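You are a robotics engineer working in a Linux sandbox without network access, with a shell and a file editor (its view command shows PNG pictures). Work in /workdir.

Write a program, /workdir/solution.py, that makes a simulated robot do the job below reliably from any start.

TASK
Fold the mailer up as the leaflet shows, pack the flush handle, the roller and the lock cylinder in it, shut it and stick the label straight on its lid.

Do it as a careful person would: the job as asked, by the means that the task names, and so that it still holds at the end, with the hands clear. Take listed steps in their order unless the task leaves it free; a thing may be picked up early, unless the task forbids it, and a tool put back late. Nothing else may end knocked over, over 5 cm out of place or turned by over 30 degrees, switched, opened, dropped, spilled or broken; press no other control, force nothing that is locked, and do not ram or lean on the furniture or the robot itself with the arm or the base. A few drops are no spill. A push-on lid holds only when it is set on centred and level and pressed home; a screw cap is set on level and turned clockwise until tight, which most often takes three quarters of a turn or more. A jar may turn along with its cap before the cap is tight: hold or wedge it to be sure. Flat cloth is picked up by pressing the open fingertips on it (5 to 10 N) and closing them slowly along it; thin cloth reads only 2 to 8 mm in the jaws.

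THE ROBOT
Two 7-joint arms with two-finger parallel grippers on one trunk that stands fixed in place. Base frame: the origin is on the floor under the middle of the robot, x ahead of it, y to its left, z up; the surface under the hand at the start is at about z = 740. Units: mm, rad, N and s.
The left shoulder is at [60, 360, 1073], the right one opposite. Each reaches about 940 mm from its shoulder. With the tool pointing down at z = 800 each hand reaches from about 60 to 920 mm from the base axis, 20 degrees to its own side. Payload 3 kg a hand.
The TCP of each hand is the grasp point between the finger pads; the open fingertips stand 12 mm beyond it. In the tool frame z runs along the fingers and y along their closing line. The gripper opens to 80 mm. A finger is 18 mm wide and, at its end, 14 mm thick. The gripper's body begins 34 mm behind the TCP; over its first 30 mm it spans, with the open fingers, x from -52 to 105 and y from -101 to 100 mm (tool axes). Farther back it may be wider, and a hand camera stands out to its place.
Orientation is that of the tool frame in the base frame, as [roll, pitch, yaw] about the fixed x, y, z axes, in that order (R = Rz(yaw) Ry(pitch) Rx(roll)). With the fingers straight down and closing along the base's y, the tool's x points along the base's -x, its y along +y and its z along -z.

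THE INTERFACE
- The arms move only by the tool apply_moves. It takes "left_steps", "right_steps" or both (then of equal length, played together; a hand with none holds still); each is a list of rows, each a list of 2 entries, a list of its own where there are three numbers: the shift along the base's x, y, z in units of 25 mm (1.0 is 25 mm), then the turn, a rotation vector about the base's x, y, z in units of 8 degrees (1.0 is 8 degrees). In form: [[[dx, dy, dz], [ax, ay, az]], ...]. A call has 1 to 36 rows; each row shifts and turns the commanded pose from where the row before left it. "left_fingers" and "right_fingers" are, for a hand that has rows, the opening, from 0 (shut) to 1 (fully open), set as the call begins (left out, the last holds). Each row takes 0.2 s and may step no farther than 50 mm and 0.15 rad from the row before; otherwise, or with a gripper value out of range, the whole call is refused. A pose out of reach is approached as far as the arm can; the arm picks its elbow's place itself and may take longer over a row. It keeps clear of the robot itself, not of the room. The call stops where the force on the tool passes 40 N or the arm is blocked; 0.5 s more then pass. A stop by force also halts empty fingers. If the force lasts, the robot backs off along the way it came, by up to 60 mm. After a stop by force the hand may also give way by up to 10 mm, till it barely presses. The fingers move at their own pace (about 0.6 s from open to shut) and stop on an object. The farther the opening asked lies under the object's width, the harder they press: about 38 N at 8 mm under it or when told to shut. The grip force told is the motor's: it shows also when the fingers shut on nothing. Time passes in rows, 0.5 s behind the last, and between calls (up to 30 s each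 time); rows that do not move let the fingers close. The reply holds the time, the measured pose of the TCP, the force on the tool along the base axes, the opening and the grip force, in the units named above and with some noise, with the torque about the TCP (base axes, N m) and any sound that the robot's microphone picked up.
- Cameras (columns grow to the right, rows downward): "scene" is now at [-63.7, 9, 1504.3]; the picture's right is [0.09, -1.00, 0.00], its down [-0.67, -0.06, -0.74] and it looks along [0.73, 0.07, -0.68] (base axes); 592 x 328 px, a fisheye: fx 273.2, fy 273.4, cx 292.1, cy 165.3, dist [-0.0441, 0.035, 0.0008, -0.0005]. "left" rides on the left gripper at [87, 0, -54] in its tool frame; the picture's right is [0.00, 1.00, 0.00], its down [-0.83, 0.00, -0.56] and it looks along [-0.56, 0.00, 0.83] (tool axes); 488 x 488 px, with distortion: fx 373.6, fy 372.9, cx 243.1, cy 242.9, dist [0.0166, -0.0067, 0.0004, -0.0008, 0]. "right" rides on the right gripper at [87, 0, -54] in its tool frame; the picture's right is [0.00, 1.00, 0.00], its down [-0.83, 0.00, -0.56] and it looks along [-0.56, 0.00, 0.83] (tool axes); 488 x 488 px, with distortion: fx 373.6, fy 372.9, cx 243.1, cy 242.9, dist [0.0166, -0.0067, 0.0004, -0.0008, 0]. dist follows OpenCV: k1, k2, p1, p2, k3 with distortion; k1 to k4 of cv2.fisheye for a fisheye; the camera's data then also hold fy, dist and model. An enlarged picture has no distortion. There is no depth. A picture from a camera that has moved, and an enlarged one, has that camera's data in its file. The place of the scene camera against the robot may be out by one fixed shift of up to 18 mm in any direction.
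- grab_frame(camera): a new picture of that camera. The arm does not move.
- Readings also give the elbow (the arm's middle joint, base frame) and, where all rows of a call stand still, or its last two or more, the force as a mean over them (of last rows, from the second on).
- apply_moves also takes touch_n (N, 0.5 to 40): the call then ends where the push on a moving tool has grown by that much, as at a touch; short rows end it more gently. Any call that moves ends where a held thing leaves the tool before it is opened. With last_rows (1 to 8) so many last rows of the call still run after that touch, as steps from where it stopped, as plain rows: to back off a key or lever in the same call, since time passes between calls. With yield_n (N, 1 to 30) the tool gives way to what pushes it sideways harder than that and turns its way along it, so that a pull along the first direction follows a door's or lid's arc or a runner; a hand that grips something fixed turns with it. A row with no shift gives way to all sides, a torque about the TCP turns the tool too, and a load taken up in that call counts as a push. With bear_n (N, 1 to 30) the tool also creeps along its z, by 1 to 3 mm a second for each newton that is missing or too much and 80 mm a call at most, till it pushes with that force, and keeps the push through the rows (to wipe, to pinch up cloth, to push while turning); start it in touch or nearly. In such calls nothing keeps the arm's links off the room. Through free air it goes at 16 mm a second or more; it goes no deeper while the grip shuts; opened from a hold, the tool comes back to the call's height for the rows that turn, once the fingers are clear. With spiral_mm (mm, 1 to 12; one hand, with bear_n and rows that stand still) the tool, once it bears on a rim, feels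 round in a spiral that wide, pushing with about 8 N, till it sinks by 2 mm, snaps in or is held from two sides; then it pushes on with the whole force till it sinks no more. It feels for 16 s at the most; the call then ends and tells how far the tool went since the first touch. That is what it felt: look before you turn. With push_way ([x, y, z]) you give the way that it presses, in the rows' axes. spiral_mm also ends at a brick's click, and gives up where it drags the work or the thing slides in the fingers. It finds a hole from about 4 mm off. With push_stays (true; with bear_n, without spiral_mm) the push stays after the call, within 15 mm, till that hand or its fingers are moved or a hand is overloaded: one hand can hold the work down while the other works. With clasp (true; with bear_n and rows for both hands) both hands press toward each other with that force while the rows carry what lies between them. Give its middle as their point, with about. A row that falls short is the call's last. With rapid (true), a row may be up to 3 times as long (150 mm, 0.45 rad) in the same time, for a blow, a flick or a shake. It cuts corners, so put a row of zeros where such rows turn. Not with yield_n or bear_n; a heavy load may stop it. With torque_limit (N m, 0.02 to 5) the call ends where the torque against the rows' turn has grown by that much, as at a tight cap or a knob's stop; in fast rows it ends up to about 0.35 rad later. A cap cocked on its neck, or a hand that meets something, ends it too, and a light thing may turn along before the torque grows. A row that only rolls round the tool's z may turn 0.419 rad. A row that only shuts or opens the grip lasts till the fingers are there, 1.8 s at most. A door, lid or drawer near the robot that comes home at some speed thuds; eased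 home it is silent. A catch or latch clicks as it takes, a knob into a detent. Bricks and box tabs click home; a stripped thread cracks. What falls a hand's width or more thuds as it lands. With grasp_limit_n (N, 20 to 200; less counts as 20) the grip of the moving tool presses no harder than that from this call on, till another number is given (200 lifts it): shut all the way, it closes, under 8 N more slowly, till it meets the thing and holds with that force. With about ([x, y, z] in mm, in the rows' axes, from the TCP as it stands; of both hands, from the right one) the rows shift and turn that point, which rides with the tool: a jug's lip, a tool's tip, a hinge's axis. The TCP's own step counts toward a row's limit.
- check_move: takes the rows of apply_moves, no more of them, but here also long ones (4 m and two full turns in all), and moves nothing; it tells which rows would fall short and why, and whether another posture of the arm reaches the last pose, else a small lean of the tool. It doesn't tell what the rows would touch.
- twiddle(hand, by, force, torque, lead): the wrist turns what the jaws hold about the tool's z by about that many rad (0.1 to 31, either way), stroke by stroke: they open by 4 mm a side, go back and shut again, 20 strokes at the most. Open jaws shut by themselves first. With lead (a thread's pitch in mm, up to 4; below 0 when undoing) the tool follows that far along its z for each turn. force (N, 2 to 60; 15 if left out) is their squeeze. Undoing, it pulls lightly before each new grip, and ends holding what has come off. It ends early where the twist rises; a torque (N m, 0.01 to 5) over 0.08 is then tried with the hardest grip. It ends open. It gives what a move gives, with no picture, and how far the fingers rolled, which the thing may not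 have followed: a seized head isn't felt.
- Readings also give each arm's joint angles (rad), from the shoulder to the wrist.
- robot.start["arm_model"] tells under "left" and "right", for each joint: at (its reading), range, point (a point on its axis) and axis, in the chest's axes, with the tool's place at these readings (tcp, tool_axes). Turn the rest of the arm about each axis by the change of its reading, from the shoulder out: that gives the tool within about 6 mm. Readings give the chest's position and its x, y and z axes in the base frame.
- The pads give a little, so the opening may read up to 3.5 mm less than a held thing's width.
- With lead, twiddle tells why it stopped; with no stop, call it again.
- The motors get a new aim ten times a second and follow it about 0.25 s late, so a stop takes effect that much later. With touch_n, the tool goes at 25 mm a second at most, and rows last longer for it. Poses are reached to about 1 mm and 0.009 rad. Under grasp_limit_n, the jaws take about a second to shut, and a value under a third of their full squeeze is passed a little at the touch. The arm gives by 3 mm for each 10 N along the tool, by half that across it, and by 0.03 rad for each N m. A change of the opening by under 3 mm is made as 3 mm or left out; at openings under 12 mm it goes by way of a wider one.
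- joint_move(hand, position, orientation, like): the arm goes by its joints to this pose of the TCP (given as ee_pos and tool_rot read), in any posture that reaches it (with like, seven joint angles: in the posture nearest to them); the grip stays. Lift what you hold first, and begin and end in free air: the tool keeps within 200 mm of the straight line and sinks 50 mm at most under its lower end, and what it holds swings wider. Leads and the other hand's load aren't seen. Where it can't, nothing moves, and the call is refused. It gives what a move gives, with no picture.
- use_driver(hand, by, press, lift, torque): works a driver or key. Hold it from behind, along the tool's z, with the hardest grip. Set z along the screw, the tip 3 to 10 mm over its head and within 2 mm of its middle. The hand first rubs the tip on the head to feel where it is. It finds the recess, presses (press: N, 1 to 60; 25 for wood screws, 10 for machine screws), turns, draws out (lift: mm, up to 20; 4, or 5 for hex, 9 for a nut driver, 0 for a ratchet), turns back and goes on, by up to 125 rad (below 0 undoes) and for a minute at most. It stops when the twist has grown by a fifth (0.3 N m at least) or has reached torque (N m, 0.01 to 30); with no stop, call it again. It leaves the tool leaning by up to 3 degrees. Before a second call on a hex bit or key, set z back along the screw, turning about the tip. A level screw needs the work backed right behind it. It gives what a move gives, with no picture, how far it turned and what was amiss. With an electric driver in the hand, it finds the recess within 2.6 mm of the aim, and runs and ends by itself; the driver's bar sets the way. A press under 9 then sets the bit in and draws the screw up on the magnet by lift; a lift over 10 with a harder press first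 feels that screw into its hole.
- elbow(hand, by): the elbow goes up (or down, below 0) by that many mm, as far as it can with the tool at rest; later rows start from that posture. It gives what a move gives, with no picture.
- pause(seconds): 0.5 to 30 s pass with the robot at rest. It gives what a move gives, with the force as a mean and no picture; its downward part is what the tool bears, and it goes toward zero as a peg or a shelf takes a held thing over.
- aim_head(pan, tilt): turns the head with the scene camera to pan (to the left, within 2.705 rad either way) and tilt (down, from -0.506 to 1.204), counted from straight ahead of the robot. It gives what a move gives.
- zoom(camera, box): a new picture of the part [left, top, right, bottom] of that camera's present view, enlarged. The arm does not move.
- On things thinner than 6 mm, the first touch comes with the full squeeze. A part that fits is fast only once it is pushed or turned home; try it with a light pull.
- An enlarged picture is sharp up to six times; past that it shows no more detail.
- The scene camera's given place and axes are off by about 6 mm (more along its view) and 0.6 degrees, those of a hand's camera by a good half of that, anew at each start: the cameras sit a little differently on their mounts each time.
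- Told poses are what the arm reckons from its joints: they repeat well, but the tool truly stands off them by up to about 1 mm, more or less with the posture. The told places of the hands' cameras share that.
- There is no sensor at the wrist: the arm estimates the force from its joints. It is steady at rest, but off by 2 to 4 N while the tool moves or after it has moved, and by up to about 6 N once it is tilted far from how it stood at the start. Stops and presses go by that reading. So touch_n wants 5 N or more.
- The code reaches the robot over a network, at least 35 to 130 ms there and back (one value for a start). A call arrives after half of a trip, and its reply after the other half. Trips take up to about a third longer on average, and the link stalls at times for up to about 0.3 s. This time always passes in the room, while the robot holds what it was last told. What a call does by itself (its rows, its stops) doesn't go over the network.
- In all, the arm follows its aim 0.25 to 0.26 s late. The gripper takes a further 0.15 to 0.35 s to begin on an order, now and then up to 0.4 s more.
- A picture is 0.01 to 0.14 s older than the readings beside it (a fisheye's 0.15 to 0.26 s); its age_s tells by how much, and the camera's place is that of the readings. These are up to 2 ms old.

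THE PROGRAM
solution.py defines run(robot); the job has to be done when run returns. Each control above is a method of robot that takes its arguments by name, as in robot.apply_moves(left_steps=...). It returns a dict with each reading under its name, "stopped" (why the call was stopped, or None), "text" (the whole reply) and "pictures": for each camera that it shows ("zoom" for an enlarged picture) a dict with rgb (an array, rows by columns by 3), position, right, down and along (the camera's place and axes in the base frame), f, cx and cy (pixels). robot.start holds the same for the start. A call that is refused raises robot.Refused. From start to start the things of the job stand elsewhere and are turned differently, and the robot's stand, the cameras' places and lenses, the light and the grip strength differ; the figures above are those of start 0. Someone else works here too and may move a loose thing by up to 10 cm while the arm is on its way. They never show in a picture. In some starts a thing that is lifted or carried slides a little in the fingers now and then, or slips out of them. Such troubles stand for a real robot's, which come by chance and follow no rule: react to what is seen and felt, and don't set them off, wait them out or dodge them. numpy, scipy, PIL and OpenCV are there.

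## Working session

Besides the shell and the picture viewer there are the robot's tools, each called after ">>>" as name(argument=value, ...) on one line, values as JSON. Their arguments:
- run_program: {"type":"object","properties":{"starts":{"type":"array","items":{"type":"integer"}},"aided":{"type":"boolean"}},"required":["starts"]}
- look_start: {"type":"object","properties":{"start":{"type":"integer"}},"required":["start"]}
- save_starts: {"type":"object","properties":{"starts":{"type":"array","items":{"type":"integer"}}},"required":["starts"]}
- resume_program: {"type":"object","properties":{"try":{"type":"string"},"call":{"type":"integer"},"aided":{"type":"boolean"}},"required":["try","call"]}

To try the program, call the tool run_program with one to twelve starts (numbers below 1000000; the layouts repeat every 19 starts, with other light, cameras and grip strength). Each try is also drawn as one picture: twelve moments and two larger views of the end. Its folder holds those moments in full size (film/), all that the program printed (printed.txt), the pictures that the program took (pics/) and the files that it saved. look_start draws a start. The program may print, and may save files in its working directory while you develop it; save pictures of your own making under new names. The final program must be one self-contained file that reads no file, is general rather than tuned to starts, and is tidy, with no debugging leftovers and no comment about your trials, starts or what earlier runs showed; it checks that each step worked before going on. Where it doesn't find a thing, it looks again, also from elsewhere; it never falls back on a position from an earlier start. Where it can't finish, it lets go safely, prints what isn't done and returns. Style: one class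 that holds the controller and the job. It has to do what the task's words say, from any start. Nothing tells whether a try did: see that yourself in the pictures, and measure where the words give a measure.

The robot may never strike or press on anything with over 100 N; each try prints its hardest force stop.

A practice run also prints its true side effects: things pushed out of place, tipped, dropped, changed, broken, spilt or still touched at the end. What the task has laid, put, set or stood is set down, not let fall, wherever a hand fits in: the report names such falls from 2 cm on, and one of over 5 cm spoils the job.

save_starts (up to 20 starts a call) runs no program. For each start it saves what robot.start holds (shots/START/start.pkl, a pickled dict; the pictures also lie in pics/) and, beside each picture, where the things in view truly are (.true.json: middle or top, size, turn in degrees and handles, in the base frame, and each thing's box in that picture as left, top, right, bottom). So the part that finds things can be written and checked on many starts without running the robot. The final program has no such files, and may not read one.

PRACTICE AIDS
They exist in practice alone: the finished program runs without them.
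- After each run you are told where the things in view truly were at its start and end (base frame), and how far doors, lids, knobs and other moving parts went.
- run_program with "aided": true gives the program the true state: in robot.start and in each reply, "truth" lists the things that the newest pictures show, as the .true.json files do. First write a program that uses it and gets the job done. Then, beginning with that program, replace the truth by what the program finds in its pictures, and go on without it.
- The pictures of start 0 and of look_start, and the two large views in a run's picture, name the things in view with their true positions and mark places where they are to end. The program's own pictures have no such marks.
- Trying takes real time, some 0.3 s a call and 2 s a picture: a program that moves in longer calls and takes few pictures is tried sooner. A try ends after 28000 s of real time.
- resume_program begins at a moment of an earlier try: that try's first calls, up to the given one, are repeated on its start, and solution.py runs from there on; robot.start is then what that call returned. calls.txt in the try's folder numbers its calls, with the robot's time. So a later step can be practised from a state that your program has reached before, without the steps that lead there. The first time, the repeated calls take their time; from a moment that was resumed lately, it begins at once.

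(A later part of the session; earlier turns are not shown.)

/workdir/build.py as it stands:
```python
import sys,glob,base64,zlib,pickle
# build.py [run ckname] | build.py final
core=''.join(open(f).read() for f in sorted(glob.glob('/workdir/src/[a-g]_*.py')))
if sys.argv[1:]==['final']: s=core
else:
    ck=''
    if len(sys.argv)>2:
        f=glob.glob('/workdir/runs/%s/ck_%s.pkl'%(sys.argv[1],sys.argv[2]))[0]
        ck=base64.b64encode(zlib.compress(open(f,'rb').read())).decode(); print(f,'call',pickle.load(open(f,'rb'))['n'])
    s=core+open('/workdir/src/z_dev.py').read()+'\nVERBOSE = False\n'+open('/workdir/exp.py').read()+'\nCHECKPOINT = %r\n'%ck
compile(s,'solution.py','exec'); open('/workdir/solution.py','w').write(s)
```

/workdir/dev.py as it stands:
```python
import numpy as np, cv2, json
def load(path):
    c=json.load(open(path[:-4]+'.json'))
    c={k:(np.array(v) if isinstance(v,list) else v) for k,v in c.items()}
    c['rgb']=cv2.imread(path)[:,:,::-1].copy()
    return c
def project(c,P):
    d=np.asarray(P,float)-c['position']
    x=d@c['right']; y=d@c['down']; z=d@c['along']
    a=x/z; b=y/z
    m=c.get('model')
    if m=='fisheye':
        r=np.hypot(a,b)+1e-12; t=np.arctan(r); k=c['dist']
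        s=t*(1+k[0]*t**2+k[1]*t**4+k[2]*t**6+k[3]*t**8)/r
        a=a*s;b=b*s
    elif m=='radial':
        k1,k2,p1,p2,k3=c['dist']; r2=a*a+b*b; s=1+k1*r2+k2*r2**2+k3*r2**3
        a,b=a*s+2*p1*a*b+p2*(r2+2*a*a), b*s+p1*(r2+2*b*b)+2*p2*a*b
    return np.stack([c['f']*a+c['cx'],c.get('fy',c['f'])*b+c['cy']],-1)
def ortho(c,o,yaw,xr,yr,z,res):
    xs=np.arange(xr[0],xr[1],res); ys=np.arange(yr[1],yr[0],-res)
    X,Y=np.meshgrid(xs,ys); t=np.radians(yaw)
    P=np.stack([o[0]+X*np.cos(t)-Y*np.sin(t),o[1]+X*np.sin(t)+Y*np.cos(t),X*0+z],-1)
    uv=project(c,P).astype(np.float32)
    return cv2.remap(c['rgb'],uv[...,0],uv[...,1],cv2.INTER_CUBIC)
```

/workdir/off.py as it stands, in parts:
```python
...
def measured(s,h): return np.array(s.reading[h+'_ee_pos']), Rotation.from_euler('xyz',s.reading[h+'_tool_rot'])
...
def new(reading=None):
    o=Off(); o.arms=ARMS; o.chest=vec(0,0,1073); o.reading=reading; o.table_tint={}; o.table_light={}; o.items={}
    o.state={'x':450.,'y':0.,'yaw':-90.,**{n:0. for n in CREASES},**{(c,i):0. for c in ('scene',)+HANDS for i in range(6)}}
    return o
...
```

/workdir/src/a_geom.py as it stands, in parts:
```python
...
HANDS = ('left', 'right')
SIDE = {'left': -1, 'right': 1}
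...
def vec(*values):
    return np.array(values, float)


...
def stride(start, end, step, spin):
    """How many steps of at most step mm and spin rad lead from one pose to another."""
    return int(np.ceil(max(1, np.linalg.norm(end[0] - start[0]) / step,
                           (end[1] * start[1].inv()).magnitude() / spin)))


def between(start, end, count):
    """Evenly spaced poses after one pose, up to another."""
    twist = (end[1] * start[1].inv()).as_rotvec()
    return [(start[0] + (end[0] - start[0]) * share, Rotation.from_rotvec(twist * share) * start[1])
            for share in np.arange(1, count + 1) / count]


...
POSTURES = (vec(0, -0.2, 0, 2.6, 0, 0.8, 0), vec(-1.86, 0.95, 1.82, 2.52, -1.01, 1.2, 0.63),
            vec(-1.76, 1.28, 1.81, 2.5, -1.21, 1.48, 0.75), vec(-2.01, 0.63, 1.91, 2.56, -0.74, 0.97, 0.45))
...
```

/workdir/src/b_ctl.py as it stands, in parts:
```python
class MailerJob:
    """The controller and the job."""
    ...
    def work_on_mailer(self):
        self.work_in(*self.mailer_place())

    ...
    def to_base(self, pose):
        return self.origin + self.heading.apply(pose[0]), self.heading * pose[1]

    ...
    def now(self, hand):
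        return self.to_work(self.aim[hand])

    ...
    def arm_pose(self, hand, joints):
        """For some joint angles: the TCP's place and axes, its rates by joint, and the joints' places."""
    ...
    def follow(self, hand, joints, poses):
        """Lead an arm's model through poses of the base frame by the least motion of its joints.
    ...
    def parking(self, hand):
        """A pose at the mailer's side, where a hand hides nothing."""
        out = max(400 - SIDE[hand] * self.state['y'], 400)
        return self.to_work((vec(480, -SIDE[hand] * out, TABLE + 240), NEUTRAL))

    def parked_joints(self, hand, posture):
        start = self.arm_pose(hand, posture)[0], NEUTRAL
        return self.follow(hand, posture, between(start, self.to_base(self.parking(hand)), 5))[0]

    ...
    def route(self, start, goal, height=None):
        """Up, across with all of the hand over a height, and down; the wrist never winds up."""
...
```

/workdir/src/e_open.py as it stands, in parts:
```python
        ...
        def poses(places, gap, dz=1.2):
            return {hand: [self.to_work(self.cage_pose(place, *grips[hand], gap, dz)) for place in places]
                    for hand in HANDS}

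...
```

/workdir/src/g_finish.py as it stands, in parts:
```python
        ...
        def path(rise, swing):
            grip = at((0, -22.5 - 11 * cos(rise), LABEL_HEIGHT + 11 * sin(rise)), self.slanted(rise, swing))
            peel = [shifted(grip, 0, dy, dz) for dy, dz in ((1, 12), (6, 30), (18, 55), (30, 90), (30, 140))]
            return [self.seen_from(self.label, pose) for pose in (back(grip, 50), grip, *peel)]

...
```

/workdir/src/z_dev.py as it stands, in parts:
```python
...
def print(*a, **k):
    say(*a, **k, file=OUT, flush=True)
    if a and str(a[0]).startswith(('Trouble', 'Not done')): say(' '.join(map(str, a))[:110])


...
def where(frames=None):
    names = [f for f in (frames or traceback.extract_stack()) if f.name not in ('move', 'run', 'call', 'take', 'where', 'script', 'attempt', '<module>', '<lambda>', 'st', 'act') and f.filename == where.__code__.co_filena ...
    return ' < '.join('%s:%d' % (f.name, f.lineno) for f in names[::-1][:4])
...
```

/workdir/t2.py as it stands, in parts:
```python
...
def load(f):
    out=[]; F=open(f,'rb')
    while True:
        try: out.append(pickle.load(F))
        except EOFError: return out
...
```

```bash
cd /workdir; for k in 0 1 4 5; do cut -c1-150 runs/089_start$k/log.txt | grep -v "^  \[.*ease\|posture .* off 0.0"; done; cat > t.py <<'E'
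from off import *
def calls(p):
    f=open(p,'rb')
    try:
        while True: yield pickle.load(f)
    except EOFError: return
if __name__=='__main__':
  for k in (0,1,4,5):
    st=pickle.load(open(f'shots/{k}/start.pkl','rb')); o=new(st); o.arms=st['arm_model']; o.chest=vec(*st['chest position'])
    prev=st
    print('start',k)
    for n,name,a,r,w in calls(f'runs/089_start{k}/calls.pkl'):
        if name=='apply_moves':
            for h in HANDS:
                steps=a[h+'_steps']
                if np.abs(np.array(steps)).sum()<0.1: continue
                o.reading=prev; p,R=o.measured(h); poses=[]
                for d,t in steps: p=p+25*np.array(d); R=Rotation.from_rotvec(8*np.array(t),degrees=True)*R; poses.append((p,R))
                q,e=o.follow(h,vec(*prev[h+'_joint angles']),poses); qt=vec(*r[h+'_joint angles'])
                if np.abs(q-qt).max()>0.12: print(n,h[0],np.round(prev[h+'_joint angles'],1),'->',qt.round(1),'pred',q.round(1),'e %.2f'%e,'dt %.1f/%.1f'%(r['time']-prev['time'],len(steps)*.2+.6))
        prev=r
E
python3 t.py
```

```text
variant 0
ear right 0 reach True
  [21] unreachable left: row 5, 6, 7, 8 (row 5: joint 3, 7 at its end (1 is at the shoulder); short by 56.0 mm and 0.279 rad; another p
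ear left 1 reach False
  [25] ! left hand out of reach, approached as far as the arm can: row 2 (row 2: joint 3, 7 at its end (1 is at the shoulder); short by 28.0 mm and 0.
  failed
earflip right 1 reach True
  [46] unreachable right: row 4, 5, 6, 7, 8 (row 4: joint 3, 7 at its end (1 is at the shoulder); short by 51.0 mm and 0.209 rad; anothe
lay52,0 right 1 reach False
  [49] ! right hand out of reach, approached as far as the arm can: row 3 (row 3: joint 3, 7 at its end (1 is at the shoulder); short by 26.0 mm and 0
  failed
end @50 t=94
variant 1
ear right 0 reach True
  [21] unreachable left: row 5, 6, 7 (row 5: joint 3, 7 at its end (1 is at the shoulder); short by 34.0 mm and 0.175 rad; another post
ear left 1 reach False
  [25] ! left hand out of reach, approached as far as the arm can: row 2 (row 2: joint 3, 7 at its end (1 is at the shoulder); short by 7.0 mm and 0.0
  failed
earflip right 1 reach True
  [46] unreachable right: row 4, 5, 6, 7, 8 (row 4: joint 3, 7 at its end (1 is at the shoulder); short by 42.0 mm and 0.175 rad; anothe
lay52,0 right 1 reach False
  [49] ! right hand out of reach, approached as far as the arm can: row 3 (row 3: joint 3, 7 at its end (1 is at the shoulder); short by 16.0 mm and 0
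  failed
end @50 t=91
variant 2
  [3] unreachable right: row 5, 6, 7, 8 (row 5: joint 6, 7 at its end (1 is at the shoulder); short by 10.0 mm and 0.035 rad; another p
lay52,25 right 2 reach False
  [7] ! right hand out of reach, approached as far as the arm can: row 3 (row 3: joint 6, 7 at its end (1 is at the shoulder); short by 10.0 mm and 0.
  failed
lay52,0 right 0 reach True
  [24] unreachable right: row 5, 6, 7, 8 (row 5: joint 6 at its end (1 is at the shoulder); short by 38.0 mm and 0.175 rad; another post
lay52,45 right 2 reach False
  [28] ! right hand out of reach, approached as far as the arm can: row 2 (row 2: joint 6 at its end (1 is at the shoulder); short by 7.0 mm and 0.035
  failed
  [31] unreachable right: row 5, 6, 7 (row 5: joint 3, 7 at its end (1 is at the shoulder); short by 32.0 mm and 0.175 rad; another post
ear right 2 reach False
  [35] ! right hand out of reach, approached as far as the arm can: row 2 (row 2: joint 3, 7 at its end (1 is at the shoulder); short by 6.0 mm and 0.
  failed
end @36 t=68
variant 3
  [3] unreachable right: row 7, 8 (row 7: joint 6 at its end (1 is at the shoulder); short by 94.0 mm and 0.0 rad; another posture of t
lay52,25 right 2 reach False
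  [8] ! right hand out of reach, approached as far as the arm can: row 1 (row 1: joint 6 at its end (1 is at the shoulder); short by 30.0 mm and 0.0 r
  failed
lay52,0 right 0 reach True
  [25] unreachable right: row 5, 6, 7, 8 (row 5: joint 6 at its end (1 is at the shoulder); short by 13.0 mm and 0.052 rad; another post
lay52,45 right 2 reach False
  [29] ! right hand out of reach, approached as far as the arm can: row 3 (row 3: joint 6 at its end (1 is at the shoulder); short by 14.0 mm and 0.05
  failed
  [32] unreachable right: row 5, 6, 7 (row 5: joint 3, 7 at its end (1 is at the shoulder); short by 13.0 mm and 0.07 rad; another postu
ear right 2 reach False
  [36] ! right hand out of reach, approached as far as the arm can: row 3 (row 3: joint 3, 7 at its end (1 is at the shoulder); short by 13.0 mm and 0
  failed
end @37 t=65
start 0
8 r [-0.  -0.3  0.7  3.   0.3  0.3  1.9] -> [-1.9 -0.2  2.6  2.9  0.5  0.   1.8] pred [-0.1  0.1  0.4  2.9 -0.8  0.1  2.7] e -5.20 dt 2.2/1.0
9 r [-1.9 -0.2  2.6  2.9  0.5  0.   1.8] -> [-1.9 -0.2  2.6  2.8  0.4  0.1  1.2] pred [-2.1 -0.2  2.7  2.8  0.2  0.1  1.4] e 0.27 dt 1.6/1.6
11 r [-2.1 -0.2  2.7  2.8  0.2  0.1  0.7] -> [-2.  -0.2  2.7  2.7  0.3  0.1  0.2] pred [-2.2 -0.2  2.8  2.7  0.1  0.1  0.3] e 0.44 dt 1.6/1.6
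12 r [-2.  -0.2  2.7  2.7  0.3  0.1  0.2] -> [-1.9 -0.2  2.7  2.7  0.3  0.1 -0.4] pred [-2.1 -0.2  2.8  2.7  0.1  0.1 -0.2] e 0.50 dt 1.6/1.6
14 r [-1.8 -0.3  2.5  2.7  0.6  0.1  0.3] -> [-1.4 -0.   2.   2.8 -0.1  0.2  0.9] pred [-1.3 -0.1  1.9  2.8  0.   0.2  0.7] e 0.28 dt 1.3/0.8
24 l [-1.8  0.7  2.   2.8 -0.9  0.8  1.7] -> [-1.9  0.3  2.4  2.8 -0.5  0.5  2.1] pred [-1.6  0.4  2.   2.8 -0.8  0.6  2.3] e -1.73 dt 1.4/1.2
25 l [-1.9  0.3  2.4  2.8 -0.5  0.5  2.1] -> [-2.3  0.2  2.9  2.8 -0.2  0.4  2.1] pred [-1.8  0.1  2.5  2.8 -0.4  0.4  2.6] e -4.39 dt 1.2/1.2
32 r [-1.7  1.   1.8  2.8 -1.3  1.1 -0. ] -> [-1.5  0.6  1.9  2.9 -1.1  0.6 -0.2] pred [-1.4  0.9  1.7  2.8 -1.4  1.  -0.1] e 1.00 dt 1.6/1.2
33 r [-1.5  0.6  1.9  2.9 -1.1  0.6 -0.2] -> [-0.6  0.2  0.9  2.8 -1.2  0.2 -0.1] pred [-0.7  0.3  1.   2.8 -1.3  0.3 -0. ] e 0.34 dt 2.0/1.0
49 r [-1.8  0.6  2.   2.8 -1.2  0.7  2. ] -> [-2.5  0.3  2.8  2.8 -0.8  0.3  2.1] pred [-1.7  0.3  2.2  2.7 -1.4  0.5  2.8] e -6.27 dt 1.4/1.4
start 1
8 r [-0.1 -0.1  0.6  2.8  0.   0.3  2. ] -> [-1.4 -0.5  2.1  2.6  1.2  0.4  1.2] pred [-0.1  0.2  0.4  2.7 -0.8  0.2  2.7] e -4.88 dt 2.7/1.0
24 l [-1.7  0.6  1.9  2.7 -0.9  0.8  1.7] -> [-1.6  0.3  2.   2.7 -0.6  0.5  2.1] pred [-1.4  0.4  1.8  2.7 -0.7  0.6  2.2] e -0.89 dt 1.2/1.2
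25 l [-1.6  0.3  2.   2.7 -0.6  0.5  2.1] -> [-2.3  0.   2.8  2.7 -0.1  0.4  2.1] pred [-1.3 -0.   2.   2.7 -0.1  0.4  2.3] e -1.89 dt 1.6/1.2
49 r [-1.7  0.6  1.9  2.7 -1.2  0.6  1.9] -> [-2.5  0.2  2.8  2.7 -0.8  0.2  2.1] pred [-1.6  0.2  2.   2.6 -1.3  0.4  2.7] e -5.49 dt 1.6/1.4
start 4
6 r [-1.7  1.2  1.7  2.8 -1.5  1.   1.8] -> [-2.5  0.1  2.7  2.9 -0.7 -0.2  2.1] pred [-1.4  1.2  1.6  2.8 -1.9  0.8  2.6] e -4.67 dt 2.4/1.2
7 r [-2.5  0.1  2.7  2.9 -0.7 -0.2  2.1] -> [-2.2 -0.1  2.9  2.9  0.1 -0.6  2.1] pred [-2.5 -0.1  3.3  2.9  0.2 -0.6  2. ] e -3.71 dt 1.3/1.2
14 r [-0.4 -0.4  1.1  2.9  0.1  0.   1.8] -> [-0.7 -0.7  1.8  2.7  0.8  0.   2. ] pred [-0.7 -0.6  1.7  2.8  0.3 -0.   2.4] e -2.53 dt 1.6/1.4
15 r [-0.7 -0.7  1.8  2.7  0.8  0.   2. ] -> [-1.2 -0.6  2.4  2.6  1.1 -0.3  1.8] pred [-1.1 -0.6  2.3  2.7  0.8 -0.3  2.1] e -0.30 dt 1.2/1.2
27 r [-1.8  1.3  1.6  2.8 -1.4  0.9  1.7] -> [-1.4  0.4  1.5  2.9 -0.6 -0.3  1.7] pred [-1.5  1.4  1.5  2.8 -1.9  0.6  2.4] e -2.30 dt 2.4/1.2
28 r [-1.4  0.4  1.5  2.9 -0.6 -0.3  1.7] -> [-1.   0.6  1.4  2.9  0.  -0.6  1.3] pred [-0.6  0.6  1.1  2.9 -0.2 -0.8  1.7] e -1.93 dt 1.2/1.2
34 r [-1.8  1.1  1.8  2.8 -1.2  1.2  1.8] -> [-2.   0.5  2.2  2.9 -0.8  0.6  2.1] pred [-1.7  1.   1.8  2.8 -1.3  1.1  2.4] e -2.47 dt 1.4/1.2
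35 r [-2.   0.5  2.2  2.9 -0.8  0.6  2.1] -> [-2.5  0.3  2.8  3.  -0.3  0.4  2.1] pred [-1.9  0.3  2.3  2.9 -0.7  0.4  2.6] e -4.69 dt 1.1/1.2
start 5
6 r [-1.6  1.2  1.7  2.7 -1.5  1.   1.8] -> [-1.5  0.2  1.9  2.8 -0.1 -0.2  1.5] pred [-1.4  1.2  1.6  2.7 -1.8  0.8  2.6] e -4.23 dt 3.0/1.2
7 r [-1.5  0.2  1.9  2.8 -0.1 -0.2  1.5] -> [-0.1  0.3  0.8  2.7  0.3 -0.6  1.7] pred [-0.2  0.3  0.9  2.7  0.4 -0.6  1.6] e -0.13 dt 1.9/1.2
8 r [-0.1  0.3  0.8  2.7  0.3 -0.6  1.7] -> [ 0.1  0.2  0.6  2.7  0.2 -0.6  1.8] pred [ 0.1  0.6  0.6  2.7  0.3 -0.9  1.6] e -2.69 dt 0.8/1.2
15 r [-0.7 -0.3  1.2  2.8 -0.2  0.   1.9] -> [-1.  -0.6  1.9  2.6  0.5 -0.   2.1] pred [-1.  -0.5  1.8  2.6  0.  -0.   2.5] e -3.24 dt 1.3/1.4
16 r [-1.  -0.6  1.9  2.6  0.5 -0.   2.1] -> [-1.4 -0.6  2.4  2.6  0.9 -0.3  1.9] pred [-1.3 -0.7  2.3  2.6  0.5 -0.3  2.2] e -1.16 dt 1.4/1.2
28 r [-1.7  1.3  1.6  2.7 -1.4  0.9  1.6] -> [-1.3  0.5  1.4  2.8 -0.5 -0.2  1.5] pred [-1.4  1.4  1.4  2.7 -1.8  0.6  2.3] e -1.82 dt 2.3/1.2
29 r [-1.3  0.5  1.4  2.8 -0.5 -0.2  1.5] -> [-0.8  0.8  1.3  2.8  0.  -0.6  1.3] pred [-0.7  0.7  1.1  2.7 -0.2 -0.7  1.6] e -0.62 dt 1.4/1.2
35 r [-1.7  1.1  1.8  2.7 -1.2  1.2  1.8] -> [-1.7  0.4  1.9  2.8 -0.8  0.6  2.1] pred [-1.5  1.   1.7  2.7 -1.3  1.1  2.3] e -2.19 dt 1.3/1.2
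36 r [-1.7  0.4  1.9  2.8 -0.8  0.6  2.1] -> [-2.4  0.1  2.8  2.8 -0.2  0.4  2.1] pred [-1.5  0.2  1.9  2.8 -0.6  0.4  2.5] e -3.59 dt 1.4/1.2
```

```bash
cd /workdir && cat > t2.py <<'E'
from off import *
st=pickle.load(open('shots/8/start.pkl','rb')); j=new(st); j.aim={h:j.measured(h) for h in HANDS}; j.swing=None
j.state.update(x=480.,y=-40.); j.work_on_mailer()
def swung(hand,q,angle):
    goal=j.to_base(j.parking(hand)); q=j.parked_joints(hand,q)
    def sw(q):
        P=j.arm_pose(hand,q)[3]; a=P[5]-P[0]; a/=np.linalg.norm(a); e=P[3]-P[0]; e-=a*(e@a); up=vec(0,0,1)-a*a[2]; up/=np.linalg.norm(up)
        return np.degrees(np.arctan2(e@np.cross(a,up)*SIDE[hand],e@up))
    for _ in range(400):
        n=np.linalg.svd(j.arm_pose(hand,q)[2])[2][-1]; d=(sw(q+1e-3*n)-sw(q))/1e-3; err=angle-sw(q)
        if abs(err)<0.3: break
        q=j.follow(hand,q+n*np.clip(err/d,-0.03,0.03),[goal])[0]
    return q,sw(q),j.arm_pose(hand,q)[3][3]
if __name__=='__main__':
    for p in POSTURES: print(swung('left',p,0)[1], [x for x in swung('left',p,999)][1:2] if 0 else '', j.parked_joints('left',p))
    seed=vec(1.9,0.6,-1.9,2.56,0.74,0.97,-0.45)
    for a in (-15,-25,-35,-45): print(a,swung('left',seed,a))
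    for a in (15,25,35): print(a,swung('left',POSTURES[3],a))
    print(swung('left',POSTURES[0],-10))
E
python3 t2.py
```

```text
0.20077256500664403  [-0.04 -0.24 -0.05  2.6  -0.02  0.79 -0.08]
0.10577171900203325  [-1.87  0.95  1.85  2.52 -0.99  1.23  0.63]
0.2644292555732028  [-1.76  1.28  1.84  2.49 -1.19  1.5   0.75]
0.2164210519412358  [-2.03  0.65  1.94  2.55 -0.73  1.    0.45]
-15 (array([ 2.24,  0.35, -2.33,  2.59,  0.34,  0.83, -0.35]), np.float64(-15.178425657877805), array([  72.99,  279.94, 1389.4 ]))
-25 (array([ 1.99,  0.48, -2.08,  2.57,  0.54,  0.89, -0.5 ]), np.float64(-25.00716336247691), array([  80.63,  230.59, 1372.19]))
-35 (array([ 1.85,  0.63, -1.95,  2.55,  0.71,  0.99, -0.63]), np.float64(-35.001647476544555), array([  89.62,  184.37, 1346.79]))
-45 (array([ 1.75,  0.78, -1.88,  2.53,  0.86,  1.1 , -0.73]), np.float64(-44.87304784731886), array([  99.77,  143.99, 1314.75]))
15 (array([-2.44,  0.35,  2.33,  2.59, -0.34,  0.83,  0.16]), np.float64(15.006838376200328), array([  57.67,  440.18, 1389.62]))
25 (array([-2.18,  0.48,  2.08,  2.57, -0.54,  0.89,  0.31]), np.float64(25.00287652087722), array([  55.79,  490.95, 1372.19]))
35 (array([-2.04,  0.63,  1.95,  2.55, -0.72,  0.99,  0.44]), np.float64(35.195977469055926), array([  55.91,  538.92, 1346.22]))
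(array([-0.68, -0.29,  0.59,  2.59,  0.22,  0.8 , -0.26]), np.float64(-9.75262007054517), array([  69.29,  308.31, 1395.35]))
```

```bash
cd /workdir && cat > exp.py <<'E'
POSTURES = (*POSTURES, vec(2.24,0.35,-2.33,2.59,0.34,0.83,-0.35), vec(1.99,0.48,-2.08,2.57,0.54,0.89,-0.5), vec(1.85,0.63,-1.95,2.55,0.71,0.99,-0.63), vec(-1.15,-0.48,1.06,2.57,0.54,0.89,-0.5))
_bp = MailerJob.best_posture
def bp(s, hand, path):
    r = _bp(s, hand, path)
    if r[0] < 0.7 and 'suit' in where():
        print('  BP', hand, '%.2f' % r[0], where(), s.to_base(path[0])[0], s.to_base(path[-1])[0])
        for posture in (None, *POSTURES):
            start, joints = s.now(hand), s.joints(hand)
            if posture is not None: start, joints = s.parking(hand), s.parked_joints(hand, posture)
            way = [s.to_base(pose) for pose in (start, *s.route(start, path[0]), *path[1:])]
            poses = [pose for ends in zip(way, way[1:]) for pose in between(*ends, stride(*ends, 70, 0.25))]
            worst = (9, 0, 0); q0 = joints
            for i, p in enumerate(poses):
                joints, e = s.follow(hand, joints, [p])
                if e < worst[0]: worst = (e, i, joints, s.arm_pose(hand, joints)[3][3, 1], np.linalg.svd(s.arm_pose(hand, joints)[2])[1][-1])
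            if worst[0] > -1: print('      ', q0, '%.2f at %d/%d' % (worst[0], worst[1], len(poses)), worst[2], 'el %d sig %.2f' % worst[3:], 'end', joints)
    return r
MailerJob.best_posture = bp
E
python3 build.py; export OMP_NUM_THREADS=1 OPENBLAS_NUM_THREADS=1; python3 mock.py 8; grep -v "look\|ease\|EASE\|heard" /tmp/mock/8/log.txt | cut -c1-170 | head -120
```

```text
00 finding the blank @0 t=0 cpu=0
01 making room @16 t=25 cpu=2
  [17] label 75.0 [ 608.7 -495.7  280.1] None mine 21.1
  edge 272.0 start [ 392.8 -132.  -101. ] stage [464. -50. -90.] work [464. -40. -90.] 7
  [21] aside flush handle [628.7 127.   62.1] [632. 215.   0.]
  [34] aside lock cylinder [543.   57.2 104. ] [372. 260.   0.]
  BP left 0.39 bp:2066 < suit:510 < travel:517 < pick:1210 [543.   57.2 857. ] [372. 260. 787.]
       [-0.3  0.5  0.5  2.1 -0.4  0.6  0.5] -0.06 at 17/18 [ 0.1  0.2  0.1  2.9 -0.3  0.1  2.1] el 335 sig 0.11 end [ 0.1  0.2  0.1  2.9 -0.3  0.1  2.1]
       [-0.  -0.2 -0.1  2.6 -0.   0.8 -0.1] 0.39 at 20/22 [ 0.4  0.2 -0.   2.9  0.1  0.1  1.8] el 313 sig 0.12 end [ 0.4  0.2 -0.   2.9  0.1  0.1  1.8]
       [ 2.   0.5 -2.1  2.6  0.5  0.9 -0.5] -0.63 at 11/22 [ 1.4  0.9 -0.8  2.   1.   0.7  0.2] el 99 sig 0.41 end [ 1.7  0.5 -1.1  2.8  1.4  0.5  0.9]
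       [ 1.8  0.6 -1.9  2.6  0.7  1.  -0.6] -0.97 at 11/22 [ 1.5  1.  -0.9  2.   1.2  0.8  0.1] el 71 sig 0.44 end [ 1.9  0.7 -1.2  2.8  1.5  0.7  0.9]
       [-1.1 -0.5  1.1  2.6  0.5  0.9 -0.5] -0.63 at 11/22 [-1.8 -0.9  2.4  2.   1.   0.7  0.2] el 99 sig 0.41 end [-1.4 -0.5  2.1  2.8  1.4  0.5  0.9]
  [36] posture left 0 off 0.00
  [49] aside roller [359.8 133.9  61.2] [312. 140.  90.]
  [51] posture left 1 off 0.00
  [67] posture right 1 off 0.00
02 creasing the right inner wall @79 t=109 cpu=6
03 creasing the left inner wall @93 t=144 cpu=6
04 creasing the front wall @108 t=181 cpu=7
  [109] posture left 2 off 0.00
  [110] posture right 2 off 0.00
05 folding the right back ear @123 t=220 cpu=7
06 folding the left back ear @137 t=254 cpu=8
07 raising the front wall @152 t=288 cpu=8
08 folding the right front ear @165 t=331 cpu=8
  [166] posture left 2 off 0.00
  BP right 0.56 bp:2066 < suit:510 < travel:517 < approach:1017 [ 376.7 -207.7  846.1] [ 401.6 -180.3  784.3]
       [-2.1  0.7  1.9  2.5 -0.8  1.   0.4] 0.56 at 8/50 [-1.5  0.8  1.4  2.9 -1.8  0.3 -0.2] el -586 sig 0.17 end [-1.1  0.9  1.   2.6 -1.7  0.3 -0.2]
  [171] posture right 3 off 0.00
  BP right 0.12 bp:2066 < suit:510 < travel:517 < approach:1017 [ 393.6 -185.6  855. ] [ 438.9 -153.3  784. ]
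       [ 2.2  0.3 -2.4  2.6  0.3  0.8 -0.4] 0.12 at 11/39 [ 1.6  0.5 -0.8  2.7  1.3  0.3  1.1] el -162 sig 0.18 end [ 1.4  0.5 -0.7  2.6  1.   0.3 -0. ]
       [ 1.9  0.4 -2.1  2.6  0.5  0.9 -0.6] -0.75 at 38/39 [ 1.8  0.8 -1.1  2.5  1.4  0.6 -0.3] el -89 sig 0.35 end [ 1.8  0.8 -1.1  2.5  1.4  0.6 -0.3]
       [-1.2 -0.4  1.   2.6  0.5  0.9 -0.6] -0.75 at 38/39 [-1.3 -0.8  2.   2.5  1.4  0.6 -0.3] el -89 sig 0.35 end [-1.3 -0.8  2.   2.5  1.4  0.6 -0.3]
  [183] posture right 4 off 0.00
09 folding the left front ear @196 t=421 cpu=11
  [197] posture right 1 off 0.00
  BP left -0.38 bp:2066 < suit:510 < travel:517 < approach:1017 [392.8 101.8 855. ] [438.   69.6 783.7]
       [ 2.2  0.3 -2.3  2.6  0.3  0.8 -0.4] -0.38 at 11/39 [ 1.8  0.6 -0.9  2.5  1.3  0.5  1.4] el 120 sig 0.27 end [ 1.6  0.6 -0.8  2.4  1.   0.4  0.1]
       [ 2.   0.5 -2.1  2.6  0.5  0.9 -0.5] -0.93 at 38/39 [ 1.9  0.9 -1.1  2.4  1.4  0.7 -0. ] el 75 sig 0.39 end [ 1.9  0.9 -1.1  2.4  1.4  0.7 -0. ]
       [-1.1 -0.5  1.1  2.6  0.5  0.9 -0.5] -0.92 at 38/39 [-1.2 -0.9  2.   2.4  1.4  0.7 -0. ] el 76 sig 0.39 end [-1.2 -0.9  2.   2.4  1.4  0.7 -0. ]
  [202] posture left 4 off 0.00
10 rolling up the right side @215 t=465 cpu=13
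  [216] posture right 1 off 0.00
  [221] posture left 0 off 0.00
11 rolling up the left side @257 t=552 cpu=14
  [262] posture left 2 off 0.00
12 folding the tuck @288 t=610 cpu=14
13 folding the left wing @307 t=653 cpu=15
  [312] posture left 0 off 0.00
14 folding the right wing @321 t=691 cpu=16
  [326] posture right 0 off 0.00
15 packing the flush handle @335 t=728 cpu=17
  [336] posture left 1 off 0.00
  [353] in_tray flush handle True [-32.4   9.4] None
16 packing the roller @355 t=761 cpu=18
  [356] posture left 1 off 0.00
  [373] in_tray roller True [59.  -0.5] None
17 packing the lock cylinder @375 t=793 cpu=19
  BP left -0.46 bp:2066 < suit:510 < travel:517 < pick:1210 [372.  260.7 857. ] [427.4 -25.3 771. ]
       [ 2.2  0.3 -2.3  2.6  0.3  0.8 -0.4] -0.46 at 27/28 [ 1.5  0.7 -0.7  2.2  0.8  0.5  0.2] el 112 sig 0.38 end [ 1.5  0.7 -0.7  2.2  0.8  0.5  0.2]
  [376] posture left 4 off 0.00
  [393] posture left 0 off 0.00
  [395] in_tray lock cylinder True [-19.7 -25. ] None
18 raising the lid @397 t=833 cpu=20
19 shutting the lid @414 t=873 cpu=21
  [415] posture right 1 off 0.00
20 sticking the label on @429 t=916 cpu=23
  [430] label 60.5 None None 
  [431] label 75.0 [ 608.2 -495.4  280.2] None mine 10.2
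  [432] posture right 3 off 0.00
  BP right -0.30 bp:2066 < suit:510 < travel:517 < lay_label:1773 [444.3 -61.6 919.1] [374.  -61.6 827.1]
       [ 2.2  0.3 -2.4  2.6  0.3  0.8 -0.4] -0.30 at 11/13 [ 2.   0.7 -1.1  2.5  2.8  0.5 -0.1] el -127 sig 0.38 end [ 2.2  0.6 -1.2  2.6  2.9  0.5 -0.1]
       [ 1.9  0.4 -2.1  2.6  0.5  0.9 -0.6] -0.63 at 11/13 [ 2.2  0.9 -1.2  2.6  2.7  0.6  0.3] el -101 sig 0.39 end [ 2.3  0.9 -1.2  2.6  2.7  0.5  0.2]
       [ 1.7  0.6 -2.   2.5  0.7  1.  -0.7] -0.72 at 11/13 [ 2.3  1.  -1.2  2.6  2.6  0.6  0.4] el -93 sig 0.39 end [ 2.4  1.  -1.2  2.7  2.7  0.6  0.4]
       [-1.2 -0.4  1.   2.6  0.5  0.9 -0.6] -0.62 at 11/13 [-0.9 -0.9  2.   2.6  2.7  0.6  0.2] el -101 sig 0.39 end [-0.8 -0.9  1.9  2.6  2.7  0.5  0.2]
  [440] posture right 4 off 0.00
  [452] label 60.5 [450.1 -59.  270.1] None mine 0.1
21 pressing the label down @453 t=960 cpu=24
  [454] label 60.5 [449.7 -59.1 270.1] None mine 0.1
  [455] posture right 0 off 0.00
end @461 t=981
```

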